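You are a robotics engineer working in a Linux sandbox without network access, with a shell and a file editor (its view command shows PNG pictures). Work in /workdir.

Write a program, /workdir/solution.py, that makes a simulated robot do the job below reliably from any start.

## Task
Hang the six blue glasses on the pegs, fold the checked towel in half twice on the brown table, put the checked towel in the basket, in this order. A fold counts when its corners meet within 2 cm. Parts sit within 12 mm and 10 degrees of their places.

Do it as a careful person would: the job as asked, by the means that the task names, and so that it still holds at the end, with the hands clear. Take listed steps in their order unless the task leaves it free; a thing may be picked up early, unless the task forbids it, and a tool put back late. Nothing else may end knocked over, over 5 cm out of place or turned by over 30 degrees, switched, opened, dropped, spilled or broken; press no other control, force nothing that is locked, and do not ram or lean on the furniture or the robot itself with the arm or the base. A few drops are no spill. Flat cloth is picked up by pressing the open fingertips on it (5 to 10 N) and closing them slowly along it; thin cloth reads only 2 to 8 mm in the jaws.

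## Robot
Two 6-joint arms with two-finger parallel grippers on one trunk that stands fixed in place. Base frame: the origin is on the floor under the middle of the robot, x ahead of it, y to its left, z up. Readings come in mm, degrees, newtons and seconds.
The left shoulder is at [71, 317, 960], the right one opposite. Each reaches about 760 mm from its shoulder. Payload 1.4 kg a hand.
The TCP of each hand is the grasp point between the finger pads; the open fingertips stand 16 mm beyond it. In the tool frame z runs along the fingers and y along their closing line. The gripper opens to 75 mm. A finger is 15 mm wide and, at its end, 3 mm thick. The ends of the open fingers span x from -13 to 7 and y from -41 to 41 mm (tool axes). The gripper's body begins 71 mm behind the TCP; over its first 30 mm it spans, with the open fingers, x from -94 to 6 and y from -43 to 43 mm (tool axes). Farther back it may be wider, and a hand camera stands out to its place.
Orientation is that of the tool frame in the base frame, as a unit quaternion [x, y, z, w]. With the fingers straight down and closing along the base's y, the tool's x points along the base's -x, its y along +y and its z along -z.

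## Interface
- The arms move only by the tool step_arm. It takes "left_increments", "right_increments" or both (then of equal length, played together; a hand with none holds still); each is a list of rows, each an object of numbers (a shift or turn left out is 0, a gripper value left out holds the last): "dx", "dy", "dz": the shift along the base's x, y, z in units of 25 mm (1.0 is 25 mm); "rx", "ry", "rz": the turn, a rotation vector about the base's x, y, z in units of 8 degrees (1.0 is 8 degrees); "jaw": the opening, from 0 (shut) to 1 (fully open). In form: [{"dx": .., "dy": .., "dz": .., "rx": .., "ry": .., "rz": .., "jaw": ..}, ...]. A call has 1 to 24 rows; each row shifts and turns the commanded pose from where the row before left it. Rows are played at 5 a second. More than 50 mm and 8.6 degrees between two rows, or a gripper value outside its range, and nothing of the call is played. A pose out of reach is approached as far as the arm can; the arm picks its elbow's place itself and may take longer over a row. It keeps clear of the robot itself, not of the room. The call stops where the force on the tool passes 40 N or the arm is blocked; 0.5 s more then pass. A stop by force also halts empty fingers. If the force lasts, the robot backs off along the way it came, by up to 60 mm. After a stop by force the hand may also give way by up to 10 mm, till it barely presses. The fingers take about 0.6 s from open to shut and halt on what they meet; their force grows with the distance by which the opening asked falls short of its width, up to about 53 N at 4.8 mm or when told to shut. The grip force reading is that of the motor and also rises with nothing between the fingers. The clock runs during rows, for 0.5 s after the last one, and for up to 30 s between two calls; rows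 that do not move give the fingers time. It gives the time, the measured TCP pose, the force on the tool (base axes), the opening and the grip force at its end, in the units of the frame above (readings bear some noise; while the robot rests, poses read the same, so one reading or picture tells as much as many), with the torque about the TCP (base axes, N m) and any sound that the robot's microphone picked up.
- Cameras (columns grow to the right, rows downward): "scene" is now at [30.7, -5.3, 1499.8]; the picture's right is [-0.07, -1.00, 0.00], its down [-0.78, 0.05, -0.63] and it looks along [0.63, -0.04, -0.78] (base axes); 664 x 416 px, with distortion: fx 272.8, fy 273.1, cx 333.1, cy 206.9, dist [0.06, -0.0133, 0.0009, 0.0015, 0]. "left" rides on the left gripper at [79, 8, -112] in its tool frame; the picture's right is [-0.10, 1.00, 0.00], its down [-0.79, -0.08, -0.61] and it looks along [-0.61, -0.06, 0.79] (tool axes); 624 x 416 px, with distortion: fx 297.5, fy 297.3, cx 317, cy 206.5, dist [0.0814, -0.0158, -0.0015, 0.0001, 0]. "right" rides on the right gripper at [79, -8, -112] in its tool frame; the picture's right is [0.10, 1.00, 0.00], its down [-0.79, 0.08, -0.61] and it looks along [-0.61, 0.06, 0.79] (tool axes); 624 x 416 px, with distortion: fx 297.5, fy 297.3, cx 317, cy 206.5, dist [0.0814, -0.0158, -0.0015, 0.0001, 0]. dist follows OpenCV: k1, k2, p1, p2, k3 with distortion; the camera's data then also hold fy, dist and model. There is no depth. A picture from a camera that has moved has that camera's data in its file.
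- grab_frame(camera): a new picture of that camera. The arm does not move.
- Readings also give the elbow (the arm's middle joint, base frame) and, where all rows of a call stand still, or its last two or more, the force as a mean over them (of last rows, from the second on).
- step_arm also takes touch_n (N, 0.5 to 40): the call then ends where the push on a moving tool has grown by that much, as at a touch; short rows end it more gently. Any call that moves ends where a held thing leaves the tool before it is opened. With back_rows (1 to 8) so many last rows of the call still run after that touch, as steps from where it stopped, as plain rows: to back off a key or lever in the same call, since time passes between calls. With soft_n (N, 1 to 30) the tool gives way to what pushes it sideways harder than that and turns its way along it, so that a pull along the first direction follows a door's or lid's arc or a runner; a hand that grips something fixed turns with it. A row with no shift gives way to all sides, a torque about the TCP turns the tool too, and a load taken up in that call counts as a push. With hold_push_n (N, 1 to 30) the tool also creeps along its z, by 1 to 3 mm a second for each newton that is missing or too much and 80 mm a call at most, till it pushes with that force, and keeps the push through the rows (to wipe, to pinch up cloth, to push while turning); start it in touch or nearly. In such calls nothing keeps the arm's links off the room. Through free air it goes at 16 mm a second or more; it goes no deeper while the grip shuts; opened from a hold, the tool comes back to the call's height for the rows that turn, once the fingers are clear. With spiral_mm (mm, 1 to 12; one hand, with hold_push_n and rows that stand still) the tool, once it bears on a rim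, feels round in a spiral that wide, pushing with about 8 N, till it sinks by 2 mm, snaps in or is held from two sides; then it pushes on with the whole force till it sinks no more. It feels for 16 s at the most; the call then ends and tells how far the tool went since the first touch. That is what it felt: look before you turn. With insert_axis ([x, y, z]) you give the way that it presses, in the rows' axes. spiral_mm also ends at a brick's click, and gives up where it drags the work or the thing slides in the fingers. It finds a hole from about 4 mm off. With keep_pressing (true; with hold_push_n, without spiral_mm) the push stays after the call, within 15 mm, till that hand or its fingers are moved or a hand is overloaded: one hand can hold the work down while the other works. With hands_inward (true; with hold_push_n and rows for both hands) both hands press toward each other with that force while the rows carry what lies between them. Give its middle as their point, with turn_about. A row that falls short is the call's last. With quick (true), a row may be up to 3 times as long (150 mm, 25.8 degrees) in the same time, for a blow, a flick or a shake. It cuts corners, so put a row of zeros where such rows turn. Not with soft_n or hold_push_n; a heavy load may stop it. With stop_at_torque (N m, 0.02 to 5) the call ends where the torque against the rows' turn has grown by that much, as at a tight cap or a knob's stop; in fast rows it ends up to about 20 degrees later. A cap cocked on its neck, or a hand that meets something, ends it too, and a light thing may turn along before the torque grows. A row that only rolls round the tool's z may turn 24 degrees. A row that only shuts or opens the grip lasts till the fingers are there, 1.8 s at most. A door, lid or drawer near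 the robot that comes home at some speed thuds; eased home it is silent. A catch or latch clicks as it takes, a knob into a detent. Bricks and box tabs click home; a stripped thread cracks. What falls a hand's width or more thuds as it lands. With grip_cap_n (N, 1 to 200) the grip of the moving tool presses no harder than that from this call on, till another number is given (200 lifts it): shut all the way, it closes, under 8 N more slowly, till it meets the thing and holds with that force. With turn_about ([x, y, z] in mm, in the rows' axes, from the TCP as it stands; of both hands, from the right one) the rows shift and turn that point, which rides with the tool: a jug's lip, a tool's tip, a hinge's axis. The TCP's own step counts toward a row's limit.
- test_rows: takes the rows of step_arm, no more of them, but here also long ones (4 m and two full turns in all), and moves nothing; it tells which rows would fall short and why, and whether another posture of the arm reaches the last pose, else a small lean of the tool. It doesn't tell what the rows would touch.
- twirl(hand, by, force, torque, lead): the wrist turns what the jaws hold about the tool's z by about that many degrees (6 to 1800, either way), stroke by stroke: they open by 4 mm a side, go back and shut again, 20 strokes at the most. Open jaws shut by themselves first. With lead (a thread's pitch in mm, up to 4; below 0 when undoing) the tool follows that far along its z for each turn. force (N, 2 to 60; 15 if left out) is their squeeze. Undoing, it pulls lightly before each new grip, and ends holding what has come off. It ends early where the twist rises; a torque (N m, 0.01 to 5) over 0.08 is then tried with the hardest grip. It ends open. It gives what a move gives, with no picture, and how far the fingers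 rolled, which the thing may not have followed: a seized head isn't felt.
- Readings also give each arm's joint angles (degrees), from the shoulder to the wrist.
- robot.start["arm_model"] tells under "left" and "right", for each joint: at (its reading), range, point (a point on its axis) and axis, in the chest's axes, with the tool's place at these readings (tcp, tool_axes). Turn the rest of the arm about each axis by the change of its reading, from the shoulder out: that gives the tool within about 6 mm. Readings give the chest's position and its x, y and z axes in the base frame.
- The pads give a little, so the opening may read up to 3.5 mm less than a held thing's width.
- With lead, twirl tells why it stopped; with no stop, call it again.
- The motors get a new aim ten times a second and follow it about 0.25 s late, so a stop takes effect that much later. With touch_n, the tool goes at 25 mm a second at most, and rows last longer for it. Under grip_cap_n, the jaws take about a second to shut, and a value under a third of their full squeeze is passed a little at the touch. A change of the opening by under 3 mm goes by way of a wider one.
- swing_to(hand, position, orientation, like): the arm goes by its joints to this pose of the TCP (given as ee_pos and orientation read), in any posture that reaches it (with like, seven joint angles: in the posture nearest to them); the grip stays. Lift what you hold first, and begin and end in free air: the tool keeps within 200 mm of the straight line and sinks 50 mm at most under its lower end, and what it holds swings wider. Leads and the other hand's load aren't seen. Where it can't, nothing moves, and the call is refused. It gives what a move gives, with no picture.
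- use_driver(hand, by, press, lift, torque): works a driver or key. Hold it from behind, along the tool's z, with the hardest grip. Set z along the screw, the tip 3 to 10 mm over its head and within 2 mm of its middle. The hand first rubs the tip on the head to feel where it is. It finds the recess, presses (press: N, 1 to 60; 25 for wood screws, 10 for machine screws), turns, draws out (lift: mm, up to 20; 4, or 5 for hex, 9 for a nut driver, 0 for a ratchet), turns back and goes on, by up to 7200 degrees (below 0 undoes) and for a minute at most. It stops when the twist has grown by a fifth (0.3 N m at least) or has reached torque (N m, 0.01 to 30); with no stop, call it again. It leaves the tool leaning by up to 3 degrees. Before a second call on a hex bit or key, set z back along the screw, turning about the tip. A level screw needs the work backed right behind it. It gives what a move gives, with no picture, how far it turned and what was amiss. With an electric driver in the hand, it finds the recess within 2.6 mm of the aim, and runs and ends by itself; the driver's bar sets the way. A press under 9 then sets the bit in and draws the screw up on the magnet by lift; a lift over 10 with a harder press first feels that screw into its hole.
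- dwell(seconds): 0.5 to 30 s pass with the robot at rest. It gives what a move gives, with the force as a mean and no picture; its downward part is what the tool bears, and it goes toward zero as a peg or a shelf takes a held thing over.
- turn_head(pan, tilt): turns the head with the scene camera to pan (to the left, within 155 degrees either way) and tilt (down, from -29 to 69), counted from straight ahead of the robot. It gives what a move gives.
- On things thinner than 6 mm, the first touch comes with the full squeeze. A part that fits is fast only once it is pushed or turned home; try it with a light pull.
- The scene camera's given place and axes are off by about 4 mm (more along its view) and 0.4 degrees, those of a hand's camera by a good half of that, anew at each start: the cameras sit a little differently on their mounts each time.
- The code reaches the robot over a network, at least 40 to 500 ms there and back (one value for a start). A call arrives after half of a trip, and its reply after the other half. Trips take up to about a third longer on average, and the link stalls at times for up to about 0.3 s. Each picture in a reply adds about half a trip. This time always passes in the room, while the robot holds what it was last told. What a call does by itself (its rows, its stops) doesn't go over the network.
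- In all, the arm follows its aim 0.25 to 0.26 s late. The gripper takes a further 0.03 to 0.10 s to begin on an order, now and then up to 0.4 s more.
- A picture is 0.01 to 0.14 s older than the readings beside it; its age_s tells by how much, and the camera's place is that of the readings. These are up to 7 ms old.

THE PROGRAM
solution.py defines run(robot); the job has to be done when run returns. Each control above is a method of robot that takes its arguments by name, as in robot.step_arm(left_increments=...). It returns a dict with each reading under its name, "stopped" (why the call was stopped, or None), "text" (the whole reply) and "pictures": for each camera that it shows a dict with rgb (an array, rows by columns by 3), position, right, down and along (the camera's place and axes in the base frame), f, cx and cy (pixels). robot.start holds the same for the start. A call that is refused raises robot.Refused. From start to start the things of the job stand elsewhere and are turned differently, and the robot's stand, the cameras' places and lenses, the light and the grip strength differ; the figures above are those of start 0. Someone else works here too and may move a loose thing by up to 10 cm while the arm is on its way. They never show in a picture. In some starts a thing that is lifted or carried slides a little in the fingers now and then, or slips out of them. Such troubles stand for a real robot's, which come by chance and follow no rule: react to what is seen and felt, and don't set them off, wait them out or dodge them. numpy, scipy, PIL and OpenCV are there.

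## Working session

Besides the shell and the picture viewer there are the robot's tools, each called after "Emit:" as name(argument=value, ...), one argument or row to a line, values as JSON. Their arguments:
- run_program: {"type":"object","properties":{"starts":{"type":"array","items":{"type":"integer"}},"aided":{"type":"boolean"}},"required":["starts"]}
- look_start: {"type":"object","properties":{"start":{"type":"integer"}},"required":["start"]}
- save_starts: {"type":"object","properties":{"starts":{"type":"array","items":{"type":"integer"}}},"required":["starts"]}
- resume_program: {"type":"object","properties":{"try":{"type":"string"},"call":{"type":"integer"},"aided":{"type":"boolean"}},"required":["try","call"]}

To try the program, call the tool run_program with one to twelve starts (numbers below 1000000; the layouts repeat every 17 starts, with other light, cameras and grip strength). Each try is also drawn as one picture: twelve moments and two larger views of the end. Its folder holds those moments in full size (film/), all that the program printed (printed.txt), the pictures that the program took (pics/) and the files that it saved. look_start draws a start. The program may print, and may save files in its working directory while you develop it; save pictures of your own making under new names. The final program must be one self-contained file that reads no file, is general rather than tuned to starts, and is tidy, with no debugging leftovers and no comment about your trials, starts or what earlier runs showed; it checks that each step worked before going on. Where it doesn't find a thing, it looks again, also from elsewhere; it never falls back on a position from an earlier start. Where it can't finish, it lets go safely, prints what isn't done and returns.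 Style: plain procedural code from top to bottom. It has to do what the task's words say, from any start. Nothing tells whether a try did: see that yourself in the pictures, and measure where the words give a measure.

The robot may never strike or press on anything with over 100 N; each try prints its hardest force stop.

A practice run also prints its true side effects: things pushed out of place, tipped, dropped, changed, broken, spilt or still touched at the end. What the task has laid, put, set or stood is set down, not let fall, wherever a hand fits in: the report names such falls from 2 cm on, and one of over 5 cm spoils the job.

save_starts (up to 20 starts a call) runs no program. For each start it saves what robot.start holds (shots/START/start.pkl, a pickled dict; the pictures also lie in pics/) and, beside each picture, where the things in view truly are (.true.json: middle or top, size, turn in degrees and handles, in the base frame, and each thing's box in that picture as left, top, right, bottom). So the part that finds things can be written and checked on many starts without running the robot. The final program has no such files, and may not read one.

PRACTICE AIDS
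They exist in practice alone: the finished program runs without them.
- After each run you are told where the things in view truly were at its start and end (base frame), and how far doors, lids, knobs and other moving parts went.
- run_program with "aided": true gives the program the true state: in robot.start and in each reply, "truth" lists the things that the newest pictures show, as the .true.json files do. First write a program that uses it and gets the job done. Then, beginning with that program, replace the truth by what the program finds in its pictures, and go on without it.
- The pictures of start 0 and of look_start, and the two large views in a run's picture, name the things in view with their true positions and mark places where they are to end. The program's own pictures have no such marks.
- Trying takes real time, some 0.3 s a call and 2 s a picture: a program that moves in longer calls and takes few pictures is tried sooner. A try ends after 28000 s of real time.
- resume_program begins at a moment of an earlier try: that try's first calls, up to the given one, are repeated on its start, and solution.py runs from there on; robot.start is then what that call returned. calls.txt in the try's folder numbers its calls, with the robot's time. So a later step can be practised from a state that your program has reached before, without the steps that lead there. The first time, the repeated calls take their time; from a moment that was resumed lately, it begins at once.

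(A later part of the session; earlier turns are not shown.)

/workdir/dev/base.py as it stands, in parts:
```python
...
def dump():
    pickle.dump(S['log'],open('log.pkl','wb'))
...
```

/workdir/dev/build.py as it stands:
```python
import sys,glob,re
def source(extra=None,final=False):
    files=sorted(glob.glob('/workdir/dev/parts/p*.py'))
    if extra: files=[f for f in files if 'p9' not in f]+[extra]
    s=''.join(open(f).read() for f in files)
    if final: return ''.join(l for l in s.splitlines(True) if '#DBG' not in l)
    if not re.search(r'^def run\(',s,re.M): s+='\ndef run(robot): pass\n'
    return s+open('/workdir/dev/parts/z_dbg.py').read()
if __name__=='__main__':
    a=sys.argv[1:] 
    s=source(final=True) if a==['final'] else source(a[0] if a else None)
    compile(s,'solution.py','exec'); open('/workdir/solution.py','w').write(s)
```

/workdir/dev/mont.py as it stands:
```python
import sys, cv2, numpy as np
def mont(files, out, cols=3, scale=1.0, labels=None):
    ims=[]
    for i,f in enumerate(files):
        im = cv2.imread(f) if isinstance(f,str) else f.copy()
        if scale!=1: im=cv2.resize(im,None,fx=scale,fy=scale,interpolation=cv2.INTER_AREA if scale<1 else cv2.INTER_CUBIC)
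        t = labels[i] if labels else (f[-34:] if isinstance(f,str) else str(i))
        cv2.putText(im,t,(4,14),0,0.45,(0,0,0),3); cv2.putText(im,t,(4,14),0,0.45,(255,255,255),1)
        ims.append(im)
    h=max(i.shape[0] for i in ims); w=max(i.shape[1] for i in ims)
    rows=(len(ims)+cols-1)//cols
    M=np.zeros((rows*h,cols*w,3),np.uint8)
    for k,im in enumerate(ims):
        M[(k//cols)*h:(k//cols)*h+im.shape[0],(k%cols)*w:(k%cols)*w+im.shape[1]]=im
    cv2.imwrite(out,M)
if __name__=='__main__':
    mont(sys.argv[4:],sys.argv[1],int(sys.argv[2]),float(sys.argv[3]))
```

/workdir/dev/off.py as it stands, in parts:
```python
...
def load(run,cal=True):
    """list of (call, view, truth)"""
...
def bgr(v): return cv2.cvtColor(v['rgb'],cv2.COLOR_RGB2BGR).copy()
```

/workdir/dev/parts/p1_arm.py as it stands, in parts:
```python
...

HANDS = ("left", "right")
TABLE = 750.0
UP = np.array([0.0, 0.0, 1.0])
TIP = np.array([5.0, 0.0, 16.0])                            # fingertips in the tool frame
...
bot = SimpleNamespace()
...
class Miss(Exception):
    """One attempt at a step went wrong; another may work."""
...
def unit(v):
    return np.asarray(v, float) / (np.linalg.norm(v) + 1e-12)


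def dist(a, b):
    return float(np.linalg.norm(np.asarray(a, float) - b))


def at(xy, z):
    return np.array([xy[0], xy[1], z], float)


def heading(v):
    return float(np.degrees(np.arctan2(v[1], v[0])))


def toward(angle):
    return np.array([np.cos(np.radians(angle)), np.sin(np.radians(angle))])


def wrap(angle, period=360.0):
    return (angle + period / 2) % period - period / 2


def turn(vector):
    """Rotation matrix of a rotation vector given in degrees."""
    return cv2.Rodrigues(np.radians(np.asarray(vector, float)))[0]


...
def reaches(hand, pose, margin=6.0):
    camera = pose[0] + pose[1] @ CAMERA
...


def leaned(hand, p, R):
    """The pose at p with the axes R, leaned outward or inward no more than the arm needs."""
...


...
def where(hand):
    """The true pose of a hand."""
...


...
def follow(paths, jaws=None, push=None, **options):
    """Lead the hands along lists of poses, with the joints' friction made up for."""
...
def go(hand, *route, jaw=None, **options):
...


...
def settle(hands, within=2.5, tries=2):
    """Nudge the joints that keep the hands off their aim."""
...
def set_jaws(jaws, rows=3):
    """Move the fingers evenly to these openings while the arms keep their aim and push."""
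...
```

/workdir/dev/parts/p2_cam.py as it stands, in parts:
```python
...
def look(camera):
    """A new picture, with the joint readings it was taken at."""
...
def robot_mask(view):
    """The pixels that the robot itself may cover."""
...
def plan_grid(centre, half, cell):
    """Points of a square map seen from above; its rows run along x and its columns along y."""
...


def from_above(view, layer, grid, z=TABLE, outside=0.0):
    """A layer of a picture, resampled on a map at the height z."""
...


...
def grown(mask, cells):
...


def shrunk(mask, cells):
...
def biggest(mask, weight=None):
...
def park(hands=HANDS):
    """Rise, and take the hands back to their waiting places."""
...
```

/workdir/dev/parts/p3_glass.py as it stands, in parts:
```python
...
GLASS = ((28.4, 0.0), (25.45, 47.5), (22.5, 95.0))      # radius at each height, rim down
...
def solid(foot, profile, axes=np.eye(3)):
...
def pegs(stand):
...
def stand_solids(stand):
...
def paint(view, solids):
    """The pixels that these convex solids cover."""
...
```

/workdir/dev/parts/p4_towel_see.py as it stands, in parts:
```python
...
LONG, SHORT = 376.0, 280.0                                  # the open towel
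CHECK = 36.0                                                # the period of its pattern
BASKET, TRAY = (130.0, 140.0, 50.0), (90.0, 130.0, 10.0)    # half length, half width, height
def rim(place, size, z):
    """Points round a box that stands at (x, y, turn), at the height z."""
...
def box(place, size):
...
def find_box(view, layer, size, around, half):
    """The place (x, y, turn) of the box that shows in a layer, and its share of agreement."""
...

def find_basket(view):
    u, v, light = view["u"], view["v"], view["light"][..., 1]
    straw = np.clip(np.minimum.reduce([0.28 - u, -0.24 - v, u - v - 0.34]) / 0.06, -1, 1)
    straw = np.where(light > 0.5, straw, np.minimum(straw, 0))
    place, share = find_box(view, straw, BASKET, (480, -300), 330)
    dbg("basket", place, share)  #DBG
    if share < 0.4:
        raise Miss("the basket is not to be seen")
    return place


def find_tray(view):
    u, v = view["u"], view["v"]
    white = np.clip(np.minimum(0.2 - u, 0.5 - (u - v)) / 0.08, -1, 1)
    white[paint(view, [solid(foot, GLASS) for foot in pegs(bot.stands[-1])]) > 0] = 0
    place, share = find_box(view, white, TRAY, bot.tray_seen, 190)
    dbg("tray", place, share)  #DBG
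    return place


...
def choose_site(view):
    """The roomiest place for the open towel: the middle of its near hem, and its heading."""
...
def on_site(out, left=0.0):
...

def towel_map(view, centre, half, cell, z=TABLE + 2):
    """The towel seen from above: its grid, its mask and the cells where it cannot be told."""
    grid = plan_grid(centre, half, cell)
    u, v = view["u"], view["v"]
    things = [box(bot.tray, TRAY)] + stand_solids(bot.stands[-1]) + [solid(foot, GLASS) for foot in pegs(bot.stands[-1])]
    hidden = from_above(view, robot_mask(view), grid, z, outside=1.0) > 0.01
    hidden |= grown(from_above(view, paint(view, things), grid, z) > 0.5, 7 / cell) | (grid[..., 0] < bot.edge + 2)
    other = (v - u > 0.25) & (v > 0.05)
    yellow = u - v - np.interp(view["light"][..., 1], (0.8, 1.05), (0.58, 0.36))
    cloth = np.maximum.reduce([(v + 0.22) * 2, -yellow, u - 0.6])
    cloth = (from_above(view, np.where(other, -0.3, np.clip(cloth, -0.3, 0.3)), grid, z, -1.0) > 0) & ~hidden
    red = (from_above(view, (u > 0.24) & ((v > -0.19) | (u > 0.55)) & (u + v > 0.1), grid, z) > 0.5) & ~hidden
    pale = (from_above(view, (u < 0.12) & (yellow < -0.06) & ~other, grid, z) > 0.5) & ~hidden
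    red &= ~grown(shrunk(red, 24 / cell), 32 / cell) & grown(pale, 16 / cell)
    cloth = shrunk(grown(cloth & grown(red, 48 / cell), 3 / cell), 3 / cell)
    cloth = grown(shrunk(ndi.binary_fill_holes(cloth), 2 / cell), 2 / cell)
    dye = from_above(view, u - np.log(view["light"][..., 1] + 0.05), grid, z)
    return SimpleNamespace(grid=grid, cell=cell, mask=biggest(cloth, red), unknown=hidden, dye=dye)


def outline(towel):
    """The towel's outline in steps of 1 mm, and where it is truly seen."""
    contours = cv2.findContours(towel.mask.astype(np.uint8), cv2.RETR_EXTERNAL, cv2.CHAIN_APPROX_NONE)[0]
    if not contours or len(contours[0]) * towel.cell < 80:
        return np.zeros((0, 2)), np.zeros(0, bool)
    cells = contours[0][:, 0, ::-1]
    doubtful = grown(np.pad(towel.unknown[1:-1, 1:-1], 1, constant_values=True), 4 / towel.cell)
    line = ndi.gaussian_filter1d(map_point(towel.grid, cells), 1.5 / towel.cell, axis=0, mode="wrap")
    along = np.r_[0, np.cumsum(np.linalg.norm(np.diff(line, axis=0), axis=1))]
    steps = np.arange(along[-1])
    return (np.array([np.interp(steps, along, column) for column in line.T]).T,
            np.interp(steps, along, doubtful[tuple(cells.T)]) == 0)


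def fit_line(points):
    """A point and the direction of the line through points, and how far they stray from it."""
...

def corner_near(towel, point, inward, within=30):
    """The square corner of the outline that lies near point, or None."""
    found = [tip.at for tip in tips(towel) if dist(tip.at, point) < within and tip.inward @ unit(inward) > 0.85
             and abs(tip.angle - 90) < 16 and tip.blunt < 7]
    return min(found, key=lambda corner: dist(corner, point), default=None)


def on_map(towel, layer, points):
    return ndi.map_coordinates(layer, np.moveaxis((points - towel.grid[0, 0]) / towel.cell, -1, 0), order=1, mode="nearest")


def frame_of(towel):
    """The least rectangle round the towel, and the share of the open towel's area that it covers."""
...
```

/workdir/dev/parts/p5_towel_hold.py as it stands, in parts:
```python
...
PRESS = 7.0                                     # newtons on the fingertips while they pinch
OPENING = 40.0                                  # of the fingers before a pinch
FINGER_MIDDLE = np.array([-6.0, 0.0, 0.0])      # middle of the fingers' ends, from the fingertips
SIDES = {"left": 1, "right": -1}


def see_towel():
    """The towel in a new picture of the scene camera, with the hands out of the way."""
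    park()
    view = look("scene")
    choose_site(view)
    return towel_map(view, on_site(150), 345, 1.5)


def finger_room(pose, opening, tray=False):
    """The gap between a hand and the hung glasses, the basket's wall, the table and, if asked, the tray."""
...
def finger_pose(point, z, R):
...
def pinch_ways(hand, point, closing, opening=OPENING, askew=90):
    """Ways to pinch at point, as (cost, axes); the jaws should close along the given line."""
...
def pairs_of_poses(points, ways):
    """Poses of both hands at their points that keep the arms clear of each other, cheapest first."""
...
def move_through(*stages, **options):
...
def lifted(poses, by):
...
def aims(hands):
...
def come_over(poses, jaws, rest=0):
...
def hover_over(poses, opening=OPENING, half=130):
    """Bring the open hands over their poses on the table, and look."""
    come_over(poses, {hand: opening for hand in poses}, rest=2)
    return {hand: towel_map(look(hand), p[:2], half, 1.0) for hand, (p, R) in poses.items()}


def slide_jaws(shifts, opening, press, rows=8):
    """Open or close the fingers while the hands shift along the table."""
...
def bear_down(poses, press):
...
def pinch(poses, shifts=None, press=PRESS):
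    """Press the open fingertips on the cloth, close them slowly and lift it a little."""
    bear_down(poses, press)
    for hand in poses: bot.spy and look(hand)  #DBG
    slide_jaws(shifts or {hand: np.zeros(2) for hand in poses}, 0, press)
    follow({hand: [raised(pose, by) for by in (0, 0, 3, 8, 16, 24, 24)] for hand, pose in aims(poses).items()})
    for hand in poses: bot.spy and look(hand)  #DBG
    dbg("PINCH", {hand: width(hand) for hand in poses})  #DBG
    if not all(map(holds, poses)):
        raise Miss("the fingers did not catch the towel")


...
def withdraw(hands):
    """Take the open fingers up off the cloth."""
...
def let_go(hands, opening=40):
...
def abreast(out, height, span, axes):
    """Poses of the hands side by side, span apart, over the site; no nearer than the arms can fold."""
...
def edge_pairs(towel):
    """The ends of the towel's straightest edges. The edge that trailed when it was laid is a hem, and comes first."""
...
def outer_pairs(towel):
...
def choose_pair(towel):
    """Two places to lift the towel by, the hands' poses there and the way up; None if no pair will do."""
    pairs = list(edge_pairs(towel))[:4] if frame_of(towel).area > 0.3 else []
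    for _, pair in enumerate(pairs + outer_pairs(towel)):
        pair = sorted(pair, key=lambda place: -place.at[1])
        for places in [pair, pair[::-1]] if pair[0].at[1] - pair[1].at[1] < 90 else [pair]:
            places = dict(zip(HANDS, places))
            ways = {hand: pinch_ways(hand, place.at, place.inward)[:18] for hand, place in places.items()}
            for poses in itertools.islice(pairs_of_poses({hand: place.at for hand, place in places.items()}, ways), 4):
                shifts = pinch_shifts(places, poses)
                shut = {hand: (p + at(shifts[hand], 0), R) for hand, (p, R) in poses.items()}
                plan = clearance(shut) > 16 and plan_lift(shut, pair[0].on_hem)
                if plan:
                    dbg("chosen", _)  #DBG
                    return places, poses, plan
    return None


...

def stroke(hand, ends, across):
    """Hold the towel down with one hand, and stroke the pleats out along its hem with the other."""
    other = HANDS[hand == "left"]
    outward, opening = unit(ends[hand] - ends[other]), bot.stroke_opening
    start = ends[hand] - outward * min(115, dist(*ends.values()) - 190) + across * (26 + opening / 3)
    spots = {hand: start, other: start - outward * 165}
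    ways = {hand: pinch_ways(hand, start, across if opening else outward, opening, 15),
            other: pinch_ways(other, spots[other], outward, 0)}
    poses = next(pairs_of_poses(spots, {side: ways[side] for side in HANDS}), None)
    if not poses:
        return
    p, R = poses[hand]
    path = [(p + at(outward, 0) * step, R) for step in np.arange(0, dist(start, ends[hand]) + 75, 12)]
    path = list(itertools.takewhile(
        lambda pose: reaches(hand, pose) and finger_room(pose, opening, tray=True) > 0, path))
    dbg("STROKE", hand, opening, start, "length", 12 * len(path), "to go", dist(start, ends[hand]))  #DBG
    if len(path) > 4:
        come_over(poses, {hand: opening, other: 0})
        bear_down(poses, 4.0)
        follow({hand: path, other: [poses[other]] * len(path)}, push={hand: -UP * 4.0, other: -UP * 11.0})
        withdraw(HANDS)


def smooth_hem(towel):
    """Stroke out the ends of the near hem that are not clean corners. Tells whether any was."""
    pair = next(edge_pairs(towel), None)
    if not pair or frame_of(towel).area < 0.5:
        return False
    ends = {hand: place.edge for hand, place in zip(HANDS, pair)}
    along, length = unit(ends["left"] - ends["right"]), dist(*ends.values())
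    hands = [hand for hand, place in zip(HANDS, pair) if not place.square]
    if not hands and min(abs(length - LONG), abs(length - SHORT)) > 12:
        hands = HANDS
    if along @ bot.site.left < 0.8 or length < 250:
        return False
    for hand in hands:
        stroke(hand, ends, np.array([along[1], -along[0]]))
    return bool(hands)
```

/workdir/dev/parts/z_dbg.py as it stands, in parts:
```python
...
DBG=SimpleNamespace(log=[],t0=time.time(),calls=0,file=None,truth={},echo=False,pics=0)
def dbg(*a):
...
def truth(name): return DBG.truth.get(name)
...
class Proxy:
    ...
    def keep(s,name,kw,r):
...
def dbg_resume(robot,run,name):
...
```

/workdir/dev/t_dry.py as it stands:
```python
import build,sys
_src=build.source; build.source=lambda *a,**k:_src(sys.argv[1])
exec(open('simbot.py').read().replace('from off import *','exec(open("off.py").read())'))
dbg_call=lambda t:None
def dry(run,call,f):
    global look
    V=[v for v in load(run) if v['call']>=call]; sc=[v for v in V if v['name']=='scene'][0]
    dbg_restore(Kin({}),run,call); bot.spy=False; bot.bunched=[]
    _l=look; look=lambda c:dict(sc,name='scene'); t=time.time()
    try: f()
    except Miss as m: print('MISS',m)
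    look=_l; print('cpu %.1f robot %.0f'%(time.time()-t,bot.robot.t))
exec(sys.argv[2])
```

```bash
cd /workdir/dev; cp -r parts parts_023; python3 - <<'EOF'
import re
p='parts/p4_towel_see.py'; s=open(p).read()
s=s.replace("CHECK = 36.0 ","CHECK = 35.5 ")
old=s[s.index("def find_basket(view):"):s.index("def find_tray(view):")]
new='''def find_basket(view):
    u, v, light = view["u"], view["v"], view["light"][..., 1]
    straw = np.clip(np.minimum.reduce([0.28 - u, -0.24 - v, u - v - 0.34]) / 0.06, -1, 1)
    straw = np.where(light > 0.5, straw, np.minimum(straw, 0))
    straw[grown(shrunk(v > -0.15, 1), 2) & (straw < 0)] = -0.15
    place, share = find_box(view, straw, BASKET, (480, -300), 330)
    dbg("basket", place, share)  #DBG
    if share < 0.4:
        raise Miss("the basket is not to be seen")
    return np.r_[place[:2], wrap(place[2], 90)]


'''
s=s.replace(old,new)
old=s[s.index("def towel_map("):s.index("def outline(")]
new='''def towel_map(view, centre, half, cell, z=TABLE + 2):
    """The towel seen from above: its grid, its mask, its pattern and the cells where it cannot be told."""
    grid = plan_grid(centre, half, cell)

    def mapped(pixels):
        return from_above(view, pixels, grid, z) > 0.5

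    def closed(mask, radius):
        return shrunk(grown(mask, radius / cell), radius / cell)

    u, v, light = view["u"], view["v"], view["light"][..., 1]
    stand = stand_solids(bot.stands[-1]) + [solid(foot, GLASS) for foot in pegs(bot.stands[-1])]
    hidden = from_above(view, robot_mask(view), grid, z, outside=1.0) > 0.01
    hidden |= grown(mapped(paint(view, stand)), 7 / cell) | (grid[..., 0] < bot.edge + 2)
    other = (v - u > 0.25) & (v > 0.05)
    yellow = u - v - np.interp(light, (0.8, 1.05), (0.58, 0.36))
    cloth = np.maximum.reduce([(v + 0.22) * 2, -yellow, u - 0.6])
    cloth = (from_above(view, np.where(other, -0.3, np.clip(cloth, -0.3, 0.3)), grid, z, -1.0) > 0) & ~hidden
    red = mapped((u > 0.24) & ((v > -0.19) | (u > 0.55)) & (u + v > 0.1)) & ~hidden
    pale = mapped((u < 0.12) & (yellow < -0.06) & ~other) & ~hidden
    red &= ~grown(shrunk(red, 24 / cell), 32 / cell) & grown(pale, 16 / cell)
    pink = mapped((u > 0.1) & (u + v > 0.1)) & cloth
    cloth &= ~grown(mapped(paint(view, [box(bot.tray, TRAY)])), 10 / cell) | closed(pink, 16)
    cloth = closed(cloth & grown(red, 48 / cell), 3)
    cloth = grown(shrunk(ndi.binary_fill_holes(cloth), 2 / cell), 2 / cell)
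    dye = from_above(view, u - np.log(light + 0.05), grid, z)
    return SimpleNamespace(grid=grid, cell=cell, mask=biggest(cloth, red), unknown=hidden, dye=dye)


'''
s=s.replace(old,new)
old=s[s.index("def corner_near("):s.index("def on_map(")]
s=s.replace(old,'')
s+='''

def edge_line(towel, point, outward, half, within=40):
    """The straight piece of the outline near point that faces outward."""
    line, seen = outline(towel)
    along = np.array([outward[1], -outward[0]])
    course = np.abs((np.roll(line, 6, 0) - np.roll(line, -6, 0)) @ np.c_[along, outward])
    near = (np.abs((line - point) @ np.c_[along, outward]) < (half, within)).all(axis=1)
    points = line[near & seen & (course[:, 0] > course[:, 1])]
    if len(points) < 0.6 * half:
        raise Miss("an edge of the towel is not to be seen")
    return fit_line(points[np.argsort(points @ along)])


def crossing(a, b):
    return a[0] + a[1] * np.linalg.solve(np.c_[a[1], -b[1]], b[0] - a[0])[0]


def end_near(towel, guess, depth):
    """An end of the towel: its near corner, and the ways from there along the near edge and out along the end."""
    near = edge_line(towel, guess.corner + guess.inward * 70, -guess.out, 55)
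    hem = edge_line(towel, guess.corner + guess.out * depth / 2, -guess.inward, depth / 2 - 15)
    end = SimpleNamespace(corner=crossing(near, hem), inward=near[1] * np.sign(near[1] @ guess.inward),
                          out=hem[1] * np.sign(hem[1] @ guess.out), stray=max(near[2], hem[2]))
    end.ear = np.linalg.norm(outline(towel)[0] - end.corner, axis=1).min()
    end.clean = end.ear < 14 and abs(end.inward @ end.out) < 0.2 and end.stray < 3
    return end


def ends_of(towel, depth):
    """The left and the right end of a towel that lies square before the robot."""
    frame = frame_of(towel)
    along = max(frame.along, frame.across, -frame.across, key=lambda way: way[1])
    out = np.array([along[1], -along[0]])
    half = np.abs((frame.corners - frame.middle) @ np.c_[along, out]).max(axis=0)
    return {hand: end_near(towel, SimpleNamespace(
        corner=frame.middle + side * along * half[0] - out * half[1], inward=-side * along, out=out), depth)
        for hand, side in SIDES.items()}


def stripe(towel, start, way, aside):
    """How far from start along way a red stripe lies, up to whole periods of the pattern."""
    steps = np.linspace(0, CHECK, 24, endpoint=False)
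    dye = on_map(towel, towel.dye, start + (steps + 14)[:, None, None] * way + (steps + 24)[:, None] * aside)
    return 14 + np.angle(dye.mean(1) @ np.exp(2j * np.pi * steps / CHECK)) * CHECK / (2 * np.pi)
'''
open(p,'w').write(s)
p='parts/p5_towel_hold.py'; s=open(p).read()
s=s.replace('SIDES = {"left": 1, "right": -1}\n','')
open(p,'w').write(s)
p='parts/p1_arm.py'; s=open(p).read()
s=s.replace('HANDS = ("left", "right")\n','HANDS = ("left", "right")\nSIDES = {"left": 1, "right": -1}\n')
open(p,'w').write(s)
EOF
cat > t_tray.py <<'EOF'
from off import *
DBG.echo=False
ims=[];labs=[]
for run in sorted(glob.glob('/workdir/runs/01[2-5]_start*')):
    run=os.path.basename(run)
    try: c0,keep=pickle.load(open(f'/workdir/runs/{run}/mark_glasses.pkl','rb'))[:2]
    except: continue
    n=0
    for v in load(run):
        if v['call']<=c0 or v['name']=='right': continue
        for k in('stands','tray','edge','tray_seen'): setattr(bot,k,keep.get(k))
        if bot.tray is None: break
        c=bot.tray[:2]+(40,-130); t=towel_map(v,c,130,1.5 if v['name']=='scene' else 1.0)
        P=t.grid[t.mask]
        if len(P)<500: continue
        d=np.linalg.norm(P[::7,None]-rim(bot.tray,TRAY,0)[:,:2],axis=2).min()
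        if d<9 and n<3 and len(ims)<42:
            im=cv2.resize(from_above(v,bgr(v),t.grid,752).astype(np.uint8),(261,261)); line,seen=outline(t)
            for p,s in zip(line,seen):
                i,j=np.clip((p-t.grid[0,0]).round().astype(int),0,260); im[i,j]=(0,255,0) if s else (255,0,0)
            ims.append(im[::-1,::-1].copy()); labs.append(f"{run[9:]} {v['call']} {v['name']}"); n+=1
mont(ims,'m1.png',6,1,labs)
EOF
time python3 t_tray.py
```

```text
real	0m24.379s
user	0m23.880s
sys	0m0.469s
```

View /workdir/dev/m1.png

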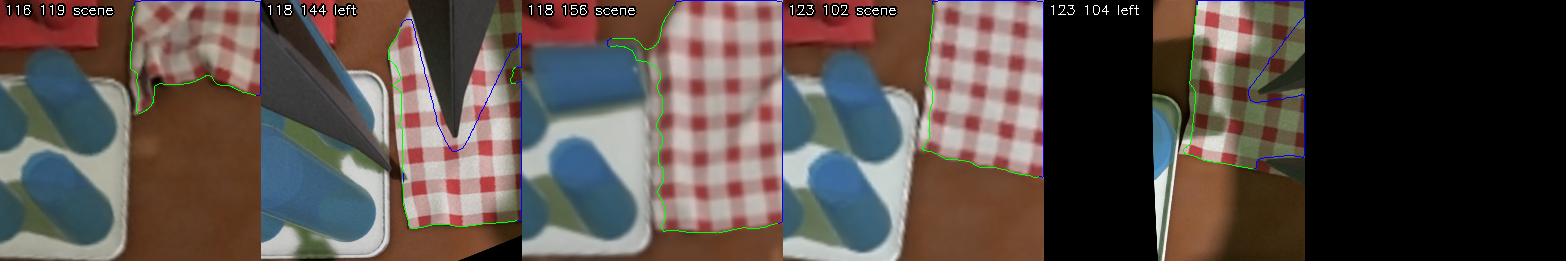

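```bash
cd /workdir/dev; python3 - <<'EOF'
p='parts/p4_towel_see.py'; s=open(p).read()
old=s[s.index("def towel_map("):s.index("def outline(")]
new='''def towel_map(view, centre, half, cell, thick=0, z=TABLE + 2):
    """A towel this thick, seen from above: its mask, its pattern and the cells where it cannot be told."""
    grid = plan_grid(centre, half, cell)

    def mapped(layer, level=z, outside=0.0):
        return from_above(view, layer, grid, level, outside)

    def closed(mask, radius):
        return shrunk(grown(mask, radius / cell), radius / cell)

    u, v, light = view["u"], view["v"], view["light"][..., 1]
    other = (v - u > 0.25) & (v > 0.05)
    yellow = u - v - np.interp(light, (0.8, 1.05), (0.58, 0.36))
    cloth = np.where(other, -0.3, np.clip(np.maximum.reduce([(v + 0.22) * 2, -yellow, u - 0.6]), -0.3, 0.3))
    stand = stand_solids(bot.stands[-1]) + [solid(foot, GLASS) for foot in pegs(bot.stands[-1])]
    hidden, robot = grown(mapped(paint(view, stand)) > 0.5, 7 / cell) | (grid[..., 0] < bot.edge + 2), robot_mask(view)
    for level in {z, z + thick}:
        hidden |= mapped(robot, level, 1.0) > 0.01
    cloth = (mapped(cloth) > 0) & (mapped(cloth, z + thick) > 0) & ~hidden
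    red = (mapped((u > 0.24) & ((v > -0.19) | (u > 0.55)) & (u + v > 0.1)) > 0.5) & ~hidden
    pale = (mapped((u < 0.12) & (yellow < -0.06) & ~other) > 0.5) & ~hidden
    red &= ~grown(shrunk(red, 24 / cell), 32 / cell) & grown(pale, 16 / cell)
    pink = (mapped((u > 0.1) & (u + v > 0.1)) > 0.5) & cloth
    cloth &= ~grown(mapped(paint(view, [box(bot.tray, TRAY)])) > 0.5, 10 / cell) | closed(pink, 16)
    cloth = closed(cloth & grown(red, 48 / cell), 3)
    cloth = grown(shrunk(ndi.binary_fill_holes(cloth), 2 / cell), 2 / cell)
    return SimpleNamespace(grid=grid, cell=cell, mask=biggest(cloth, red), unknown=hidden,
                           dye=mapped(u - np.log(light + 0.05), z + thick))


'''
s=s.replace(old,new); open(p,'w').write(s)

p='parts/p5_towel_hold.py'; s=open(p).read()
s=s.replace('''    return towel_map(view, on_site(150), 345, 1.5)
''','''    return towel_map(view, on_site(150, -70), 450, 1.5, THICK[bot.folds])
''')
s=s.replace('''OPENING = 40.0 ''','''THICK = (0, 7, 15)                              # of the towel, folded so many times
OPENING = 40.0 ''')
s=s.replace('''    return {hand: towel_map(look(hand), p[:2], half, 1.0) for hand, (p, R) in poses.items()}''',
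'''    return {hand: towel_map(look(hand), p[:2], half, 1.0, THICK[bot.folds]) for hand, (p, R) in poses.items()}''')
s=s.replace('''    for hand in poses: bot.spy and look(hand)  #DBG
''','')
old=s[s.index("def stroke("):s.index("def smooth_hem(")]
new='''def stroke(hand, ends, across):
    """Hold the towel down with one hand, and stroke the pleats out along its hem with the other."""
    other = HANDS[hand == "left"]
    outward = unit(ends[hand] - ends[other])
    start = ends[hand] - outward * min(115, dist(*ends.values()) - 190) + across * 26
    spots = {hand: start, other: start - outward * 165}
    ways = {side: pinch_ways(side, spots[side], outward, 0, 15 if side == hand else 90) for side in HANDS}
    poses = next(pairs_of_poses(spots, ways), None)
    if not poses:
        return
    p, R = poses[hand]
    path = [(p + at(outward, 0) * step, R) for step in np.arange(0, dist(start, ends[hand]) + 75, 12)]
    path = list(itertools.takewhile(lambda pose: reaches(hand, pose) and finger_room(pose, 0, tray=True) > 0, path))
    dbg("STROKE", hand, start, "length", 12 * len(path), "to go", dist(start, ends[hand]))  #DBG
    if len(path) > 4:
        come_over(poses, {side: 0 for side in HANDS})
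        bear_down(poses, 4.0)
        follow({hand: path, other: [poses[other]] * len(path)}, push={hand: -UP * 4.0, other: -UP * 11.0})
        withdraw(HANDS)


'''
s=s.replace(old,new)
s=s.replace('''    pairs = list(edge_pairs(towel))[:4] if frame_of(towel).area > 0.3 else []
    for _, pair in enumerate(pairs + outer_pairs(towel)):''','''    pairs = (list(edge_pairs(towel))[:4] if frame_of(towel).area > 0.3 else []) + outer_pairs(towel)
    for _, pair in enumerate(pairs[bot.misses // 2:]):''')
open(p,'w').write(s)
EOF
cat > parts/p6_fold.py <<'EOF'


# ---------------------------------------------------------------- folding the towel

HEM_DEPTH = 17.0                # how far inside a hem the fingers pinch
HALF_WIDTH = 139.0              # of an evenly folded towel
SCOOP_OUTSIDE = 9.0             # how far outside an edge the gathering finger comes down


def open_ends(towel):
    """The ends of the towel if it lies open, with clean near corners; else None."""
    frame = frame_of(towel)
    dbg("frame", frame.long, frame.short, "area", frame.area, "filled", frame.filled, heading(frame.across))  #DBG
    if frame.area < 0.7 or abs(frame.long - LONG - 5) > 25 or frame.across[0] < 0.9:
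        return None
    try:
        ends = ends_of(towel, 195)
    except Miss:
        return None
    length = dist(ends["left"].corner, ends["right"].corner)
    dbg("open?", length, [(round(end.ear, 1), round(end.stray, 1), round(end.inward @ end.out, 2)) for end in ends.values()])  #DBG
    return ends if all(end.clean for end in ends.values()) and -12 < length - LONG < 20 else None


def lies_folded(towel, length, slack):
    """Whether the towel's outline is that of a folded one of this length."""
    frame = frame_of(towel)
    dbg("folded?", frame.long, frame.short, frame.filled)  #DBG
    return abs(frame.long - length - 4) < slack and -15 < frame.short - HALF_WIDTH - 4 < slack and frame.filled > 0.78


def on_end(end, out, inward):
    return end.corner + end.out * out + end.inward * inward


def roomiest_ways(hand, point, closing, opening):
    """The ways to put the fingers down at point that close most nearly along the given line."""
    for askew in (0, 15, 30):
        ways = pinch_ways(hand, point, closing, opening, askew)
        if ways:
            return ways
    raise Miss("there is no room for the hand")


def look_at_ends(ends, depth, opening):
    """Hover over the middles of the ends. Gives the tools' axes, the maps and the ends as seen from there."""
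    spots = {hand: on_end(end, depth / 2, HEM_DEPTH) for hand, end in ends.items()}
    axes = {hand: roomiest_ways(hand, spots[hand], end.out, opening)[0][1] for hand, end in ends.items()}
    maps = hover_over({hand: finger_pose(spots[hand], TABLE, axes[hand]) for hand in ends}, opening, 230)
    return axes, maps, {hand: end_near(maps[hand], end, min(depth, 190)) for hand, end in ends.items()}


def margins(towel, end):
    """How far the stripes lie from the near edge and from the end of the outline."""
    return np.array([stripe(towel, end.corner, end.out, end.inward), stripe(towel, end.corner, end.inward, end.out)])


def fold_lengthwise(ends):
    """Lift the open towel by the middles of its ends, and lay it down doubled with the near half on top."""
    opening = dbg_pick("fold1 opening", 30, 40)  #DBG
    axes, maps, ends = look_at_ends(ends, SHORT, opening)
    bot.margins = {hand: margins(maps[hand], end) for hand, end in ends.items()}
    dbg("margins", bot.margins, "corners", dbg_corners(ends))  #DBG
    spots = {hand: on_end(end, SHORT / 2 - 4, HEM_DEPTH) for hand, end in ends.items()}
    pinch({hand: finger_pose(spots[hand], TABLE, axes[hand]) for hand in HANDS})
    span, drop = max(dist(*spots.values()), LONG - 2 * HEM_DEPTH) - 4, (SHORT - opening) / 2
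    axes = {hand: turn([0, 0, bot.site.yaw - heading(end.out)]) @ axes[hand] for hand, end in ends.items()}

    def carry(*places, **options):
        move_through(*[abreast(out, height, span, axes) for out, height in places], **options)

    move_through(lifted(aims(HANDS), 50), abreast(SHORT / 2, drop + 45, span, axes), step=20, rest=1)
    carry((170, drop + 15), (130, 0.55 * drop), (10, 0.55 * drop), (-10, drop + 30), (-30, drop + 15), step=20, rest=2)
    carry((70, 0.62 * drop), (150, 32), (170, 12), step=14, rest=2)
    let_go(HANDS, 30)


def ply_offsets(maps, ends):
    """At each end, how far the top ply's corner lies from the lower one's: outward from the robot, and to the left."""
    offsets, insets = {}, {}
    for hand, end in ends.items():
        spine = edge_line(maps[hand], on_end(end, HALF_WIDTH, 45), end.out, 35)
        far = crossing(spine, (end.corner, end.out))
        top = wrap(bot.margins[hand][0] + stripe(maps[hand], far, -end.out, end.inward) - HALF_WIDTH, CHECK)
        insets[hand] = wrap(margins(maps[hand], end) - bot.margins[hand], CHECK)
        wider = dist(far, end.corner) - HALF_WIDTH
        offsets[hand] = -2 * min(top + CHECK * np.array([-1, 0, 1]), key=lambda longer: abs(abs(longer) - wider))
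        dbg("ply", hand, "top", top, "wider", wider, "insets", insets[hand], "ear", end.ear, "stray", end.stray)  #DBG
    return {hand: np.array([offsets[hand], insets["right"][1] - insets["left"][1]]) for hand in HANDS}


def true_up(ends):
    """Slide the top ply of the doubled towel till its corners lie on the lower ones. Gives the ends, or None."""
    for tries in range(4):
        axes, maps, ends = look_at_ends(ends, HALF_WIDTH, 0)
        offsets = ply_offsets(maps, ends)
        worst = max(np.linalg.norm(offset) for offset in offsets.values())
        dbg("OFFSETS", offsets, "true", dbg_offsets())  #DBG
        if worst > 50 or not all(end.clean for end in ends.values()):
            return None
        if worst < 7 + 2.5 * tries:
            return ends
        poses, shifts = {}, {}
        for hand, end in ends.items():
            out, left = offsets[hand]
            poses[hand] = finger_pose(on_end(end, 26 + out if out > -4 else 80, 30), TABLE + 2, axes[hand])
            shifts[hand] = -out * end.out + left * SIDES[hand] * end.inward * 0.7
        press = dbg_pick("nudge", 5, 8)  #DBG
        bear_down(poses, press)
        slide_jaws(shifts, 0, press)
        move_through(lifted(aims(HANDS), 36), step=18)
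    return None


def scoop(hand, end, inset, opening):
    """Take all plies of an end: one finger pins them, the other gathers them up from outside.

    Gives the tool's axes and the end as it lay."""
    depth = opening / 2 - SCOOP_OUTSIDE
    R = roomiest_ways(hand, on_end(end, inset, depth), end.inward, opening)[0][1]
    towel = hover_over({hand: finger_pose(on_end(end, min(inset, 35), depth), TABLE, R)}, opening, 230)[hand]
    end = end_near(towel, end, HALF_WIDTH)
    dbg("scoop", hand, "az", heading(R[:, 1]) - 90, "tilt", np.degrees(np.arccos(min(1, -R[2, 2]))), dbg_corners({hand: end}))  #DBG
    inward = unit(R[:2, 1]) * np.sign(R[:2, 1] @ end.inward)
    pose = finger_pose(on_end(end, inset, depth), TABLE, turn(np.cross(at(inward, 0), UP) * 2) @ R)
    pinch({hand: pose}, {hand: inward * opening / 2}, 10.0)
    return R, end


def carried(hand, point, height, R):
    return leaned(hand, *finger_pose(point, TABLE + height, R))


def lay_end_down(hand, point, outward, height, R, sweep=50):
    """Let go of an end that stands up between the fingers, and sweep it down flat."""
    go(hand, carried(hand, point, height + 14, R), step=12, rest=2)
    settle([hand], within=3, tries=1)
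    go(hand, carried(hand, point, height, R), step=6, rest=1)
    look(hand)  #DBG
    set_jaws({hand: 22}, rows=4)
    look(hand)  #DBG
    go(hand, carried(hand, point + outward * sweep, height, R), step=6, rest=1)
    withdraw([hand])


def fold_across(ends):
    """Take the left end of the doubled towel, draw the towel clear of the basket, and lay that end on the right one."""
    opening, inset = 44.0, dbg_pick("inset", 45, 60)
    height = dbg_pick("release", 16, 24)  #DBG
    park(["right"])
    R, source = scoop("left", ends["left"], inset, opening)
    hold = opening - SCOOP_OUTSIDE
    start, target = on_end(source, inset, hold), ends["right"]
    gap = np.linalg.norm(rim(bot.basket, BASKET, 0)[:, :2] - on_end(target, inset, 0), axis=1).min()
    pull = np.clip(max(90 - gap, -130 - target.corner[1]), 15, 130)
    while pull > 15 and finger_room(carried("left", start - source.inward * pull, 50, R), 0) < 12:
        pull -= 10
    start = start - source.inward * pull
    dbg("pull", pull, "gap", gap)  #DBG
    go("left", carried("left", start, 45, R), step=10, rest=1)
    target.corner = target.corner + target.inward * (pull + 5)
    target = look_at_ends({"right": target}, HALF_WIDTH, 0)[2]["right"]
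    dbg("target", dbg_corners({"right": target}))  #DBG
    park(["right"])
    R = turn([0, 0, heading(target.out) - heading(source.out)]) @ R
    goal = on_end(target, inset, hold + 12)
    go("left", *[carried("left", start + (goal - start) * share, height, R)
                 for share, height in ((0.22, 75), (0.5, 125), (0.8, 85))], step=15)
    lay_end_down("left", goal, -target.inward, height, R)
EOF
cat > parts/p7_basket.py <<'EOF'


# ---------------------------------------------------------------- putting the towel in the basket

FLOOR = 4.0                     # of the basket, above the table


def check_corners(towel):
    """Look at the open end of the towel from close by."""
    _, maps, ends = look_at_ends({"right": ends_of(towel, HALF_WIDTH)["right"]}, HALF_WIDTH, 0)
    end = ends["right"]
    far = crossing(edge_line(maps["right"], on_end(end, HALF_WIDTH, 45), end.out, 35), (end.corner, end.out))
    dbg("PAD width", dist(far, end.corner), "margins", margins(maps["right"], end), "ear", end.ear, "stray", end.stray, dbg_corners(ends))  #DBG
    return end


def put_in_basket(end):
    """Take the folded towel by its open end, so that the corners stay together, and lay it in the basket."""
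    opening, inset, how = 52.0, dbg_pick("basket inset", 35, 55), dbg_pick("basket", "drag", "hang")
    R, end = scoop("right", end, inset, opening)
    hold = opening - SCOOP_OUTSIDE
    start, tail = on_end(end, inset, hold), LONG / 2 - hold
    if how == "hang":
        go("right", carried("right", start + end.inward * 20, 85, R), carried("right", start + end.inward * 60, tail + 85, R), step=18, rest=1)
    else:
        go("right", carried("right", start - end.inward * 25, 60, R), step=14, rest=1)
    bot.basket = find_basket(look("scene"))
    way, out = toward(bot.basket[2] - 90), toward(bot.basket[2])
    R = turn([0, 0, heading(-way) - heading(end.inward)]) @ R
    wall = bot.basket[:2] - way * 131 + out * (inset - HALF_WIDTH / 2)
    goal = wall + way * (tail + 40)
    if how == "hang":
        route = ((45, tail + 85), (40, tail + 25), (0.5 * tail + 30, 0.72 * tail))
    else:
        route = ((-35, 85), (40, 85), (110, 55))
    go("right", *[carried("right", wall + way * along, height, R) for along, height in route], step=16)
    look("right")  #DBG
    lay_end_down("right", goal, way, FLOOR + dbg_pick("basket release", 16, 24), R)
EOF
cat >> parts/z_dbg.py <<'EOF'
DBG.force={}
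def dbg_pick(name,*options):
    x=DBG.force.get(name,options[bot.dice.integers(len(options))]); dbg('VARIANT',name,x); return x
def true_corners():
    t=truth('checked towel'); return np.array(t['own_corners']) if t else None
def dbg_corners(ends):
    c=true_corners()
    if c is None: return ''
    out={}
    for h,e in ends.items():
        d=(c[:,:2]-e.corner)@np.c_[e.out,e.inward]; out[h]=[np.round(x).astype(int).tolist() for x in d if np.linalg.norm(x)<60]
    return out
def dbg_offsets():
    c=true_corners()
    if c is None: return ''
    P=sorted(([0,3],[1,2]),key=lambda p:-c[p[0],1]); top=getattr(bot,'top_ply',[2,3])
    return [(c[i]-c[j])[:2].tolist() for p in P for i in p for j in p if i in top and j not in top]
def score(label):
    c=true_corners()
    if c is None: return dbg('SCORE',label,'t',bot.now['clock'])
    t=truth('checked towel'); pairs=list(itertools.combinations(c,2))
    dbg('SCORE',label,'t',bot.now['clock'],'xy',round(max(dist(a[:2],b[:2]) for a,b in pairs)),'xyz',round(max(dist(a,b) for a,b in pairs)),'rel',(c-[*c[:,:2].mean(0).round(),750]).astype(int).tolist(),'open',t['lies_open'],'top',t['top_z'])
EOF
cat > e16.py <<'EOF'

def run(robot):
    dbg_resume(robot,'014_start123','folded'); bot.folds=1; bot.misses=0
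    DBG.force={'inset':60,'release':24,'basket inset':45,'basket':'drag','basket release':20}
    towel=see_towel(); lies_folded(towel,LONG,20)
    _,maps,ends=look_at_ends(ends_of(towel,HALF_WIDTH),HALF_WIDTH,0); bot.margins={h:np.zeros(2) for h in HANDS}; ply_offsets(maps,ends); dbg(dbg_corners(ends))
    fold_across(ends); bot.folds=2; towel=see_towel(); score('fold2'); lies_folded(towel,LONG/2,20)
    put_in_basket(check_corners(towel)); towel=see_towel(); score('basket'); lies_folded(towel,LONG/2,20); check_corners(towel)
EOF
python3 build.py e16.py && cat > t_d2.py <<'EOF'
# dry run with perfect fake perception
import sys
sys.argv=['','e16.py','pass']
exec(open('t_dry.py').read())
def fake():
    global hover_over,end_near,find_basket,see_towel
    hover_over=lambda poses,opening=40,half=0:(come_over(poses,{h:opening for h in poses},rest=2),{h:None for h in poses})[1]
    end_near=lambda t,g,d:SimpleNamespace(**vars(g)); find_basket=lambda v:bot.basket
def ends_at(out,half):
    return {h:SimpleNamespace(corner=on_site(out,SIDES[h]*half),inward=-SIDES[h]*bot.site.left,out=bot.site.out,clean=True) for h in HANDS}
def go_all():
    global margins
    bot.folds=0; park(); choose_site(look('scene')); fake(); margins=lambda *a:np.zeros(2)
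    fold_lengthwise(ends_at(0,188)); park(); e=look_at_ends(ends_at(70,188),139,0)[2]; fold_across(e); park()
    e=ends_at(70,130)['right']; e=look_at_ends({'right':e},139,0)[2]['right']; put_in_basket(e); park()
real=(hover_over,end_near,find_basket)
seen=set()
for d in sorted(glob.glob('/workdir/runs/01[0-4]_start*'),reverse=True):
    run=os.path.basename(d); L=int(run[9:])%17
    if L in seen or not os.path.exists(d+'/mark_glasses.pkl'): continue
    seen.add(L); hover_over,end_near,find_basket=real
    c=pickle.load(open(d+'/mark_glasses.pkl','rb'))[0]; print('== layout',L,run)
    dbg=lambda *a:print('  ',*[np.round(x,1) if isinstance(x,float) else x for x in a]) if a[0] in('SHORT','pull','scoop','site') else None
    try: dry(run,c,go_all)
    except Exception as e: print('EXC',repr(e))
EOF
time python3 t_d2.py 2>&1 | cut -c1-150
```

```text
== layout 16 014_start135
   site 275.0 [317.6   0. ] 2 2.7
   scoop left az 2.0 tilt 0.0 
   pull 68.6 gap 21.4
   scoop right az 2.0 tilt 0.0 
cpu 1.0 robot 127
== layout 14 014_start133
   site 209.0 [308.   5.] 0 26.9
   scoop left az 0.0 tilt 0.0 
   pull 53.0 gap 58.3
   scoop right az 0.0 tilt 0.0 
cpu 1.1 robot 129
== layout 13 014_start132
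   site 320.0 [356. -30.] 0 17.0
   scoop left az 0.0 tilt 0.0 
   pull 88.0 gap 62.0
   scoop right az 0.0 tilt 0.0 
cpu 1.1 robot 126
== layout 12 014_start131
   site 218.0 [308.  10.] 0 15.7
   scoop left az 0.0 tilt 0.0 
   pull 49.1 gap 40.9
   scoop right az 0.0 tilt 0.0 
cpu 1.1 robot 129
== layout 11 014_start130
   site 218.0 [314.6 165. ] -2 5.1
   scoop left az -2.0 tilt 0.0 
   pull 51.2 gap 38.8
   scoop right az -2.0 tilt 10.0 
cpu 1.0 robot 122
== layout 7 014_start126
   site 317.0 [353.  -5.] 0 39.0
   scoop left az 0.0 tilt 0.0 
   pull 63.0 gap 56.9
   scoop right az 0.0 tilt 0.0 
cpu 1.1 robot 125
== layout 6 014_start125
   site 320.0 [356.   0.] 0 26.7
   scoop left az 0.0 tilt 0.0 
   pull 58.0 gap 42.3
   scoop right az 0.0 tilt 0.0 
cpu 1.1 robot 130
== layout 4 014_start123
   site 257.0 [308. -50.] 0 7.9
   scoop left az 0.0 tilt 0.0 {'left': []}
   pull 108.0 gap 22.3
   scoop right az 0.0 tilt 0.0 {'right': []}
cpu 1.0 robot 126
== layout 2 014_start121
   site 215.0 [308. -15.] 0 34.1
   scoop left az 0.0 tilt 0.0 
   pull 73.0 gap 53.4
   scoop right az 0.0 tilt 0.0 
cpu 1.1 robot 125
== layout 1 014_start120
   site 221.0 [308. 105.] 0 8.2
   scoop left az 0.0 tilt 0.0 
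   pull 53.6 gap 36.4
   scoop right az 0.0 tilt 0.0 
cpu 1.0 robot 123
== layout 0 014_start119
   site 317.0 [353.  90.] 0 24.9
   scoop left az 0.0 tilt 0.0 
   pull 15.0 gap 77.7
   scoop right az 0.0 tilt 10.0 
cpu 1.0 robot 124
== layout 9 013_start111
   site 188.0 [308.  70.] 0 -7.2
   scoop left az 0.0 tilt 0.0 
   pull 48.7 gap 21.3
   scoop right az 0.0 tilt 0.0 
cpu 1.0 robot 121
== layout 8 013_start110
   site 212.0 [308. 135.] 0 34.1
   scoop left az 0.0 tilt 0.0 
   pull 43.0 gap 47.0
   scoop right az 0.0 tilt 5.0 
cpu 1.0 robot 121
== layout 10 011_start78
   site 314.0 [363.1  35. ] 4 -12.0
   scoop left az 4.0 tilt 0.0 {'left': []}
   pull 54.0 gap 36.0
   scoop right az 4.0 tilt 5.0 {'right': []}
cpu 1.2 robot 125
== layout 15 010_start66
   site 311.0 [353.6  80. ] 2 -13.9
   scoop left az 2.0 tilt 0.0 {'left': []}
   pull 80.5 gap 9.5
   scoop right az 2.0 tilt 10.0 {'right': []}
cpu 1.2 robot 122
== layout 5 010_start56
   site 317.0 [353.  85.] 0 33.5
   scoop left az 0.0 tilt 0.0 {'left': []}
   pull 43.5 gap 46.5
   scoop right az 0.0 tilt 5.0 {'right': []}
cpu 1.1 robot 126
== layout 3 010_start54
   site 311.0 [360.1 100. ] 4 10.2
   scoop left az 4.0 tilt 0.0 {'left': []}
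   pull 25.5 gap 64.5
   scoop right az 4.0 tilt 15.0 {'right': []}
cpu 1.2 robot 124
real	0m27.447s
user	0m26.923s
sys	0m0.685s
```

```bash
cd /workdir/dev; cat > t_lay2.py <<'EOF'
from off import *
import json
DBG.echo=False
ims=[];labs=[];seen=set(); LAY={}
for d in sorted(glob.glob('/workdir/runs/01[0-4]_start*'),reverse=True):
    run=os.path.basename(d); L=int(run[9:])%17
    if L in seen or not os.path.exists(d+'/mark_glasses.pkl'): continue
    seen.add(L); c0,keep=pickle.load(open(d+'/mark_glasses.pkl','rb'))[:2]
    v=[v for v in load(run) if v['call']>c0 and v['name']=='scene'][0]
    for k in('stands','tray','edge','tray_seen'): setattr(bot,k,keep.get(k))
    choose_site(v); LAY[L]=dict(run=run,tray=bot.tray,basket=bot.basket,stands=bot.stands,edge=bot.edge,site=bot.site)
    g=plan_grid((480,50),450,2.3); im=from_above(v,bgr(v),g,752).astype(np.uint8)
    px=lambda P:((np.array(P)[:,:2]-g[0,0])/2.3)[:,::-1].astype(np.int32)
    for P in (rim(bot.tray,TRAY,0),rim(bot.basket,BASKET,0),stand_solids(bot.stands[-1])[0],[on_site(a,b) for a in(0,280) for b in(-188,188)]):
        cv2.polylines(im,[cv2.convexHull(px(P))],True,(0,255,0))
    ims.append((L,im[::-1,::-1][50:-50].copy()))
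ims.sort(key=lambda x:x[0]); pickle.dump(LAY,open('lay.pkl','wb'))
mont([i for _,i in ims],'m1.png',4,1,[str(l) for l,_ in ims])
EOF
python3 t_lay2.py
```

```text
(no output)
```

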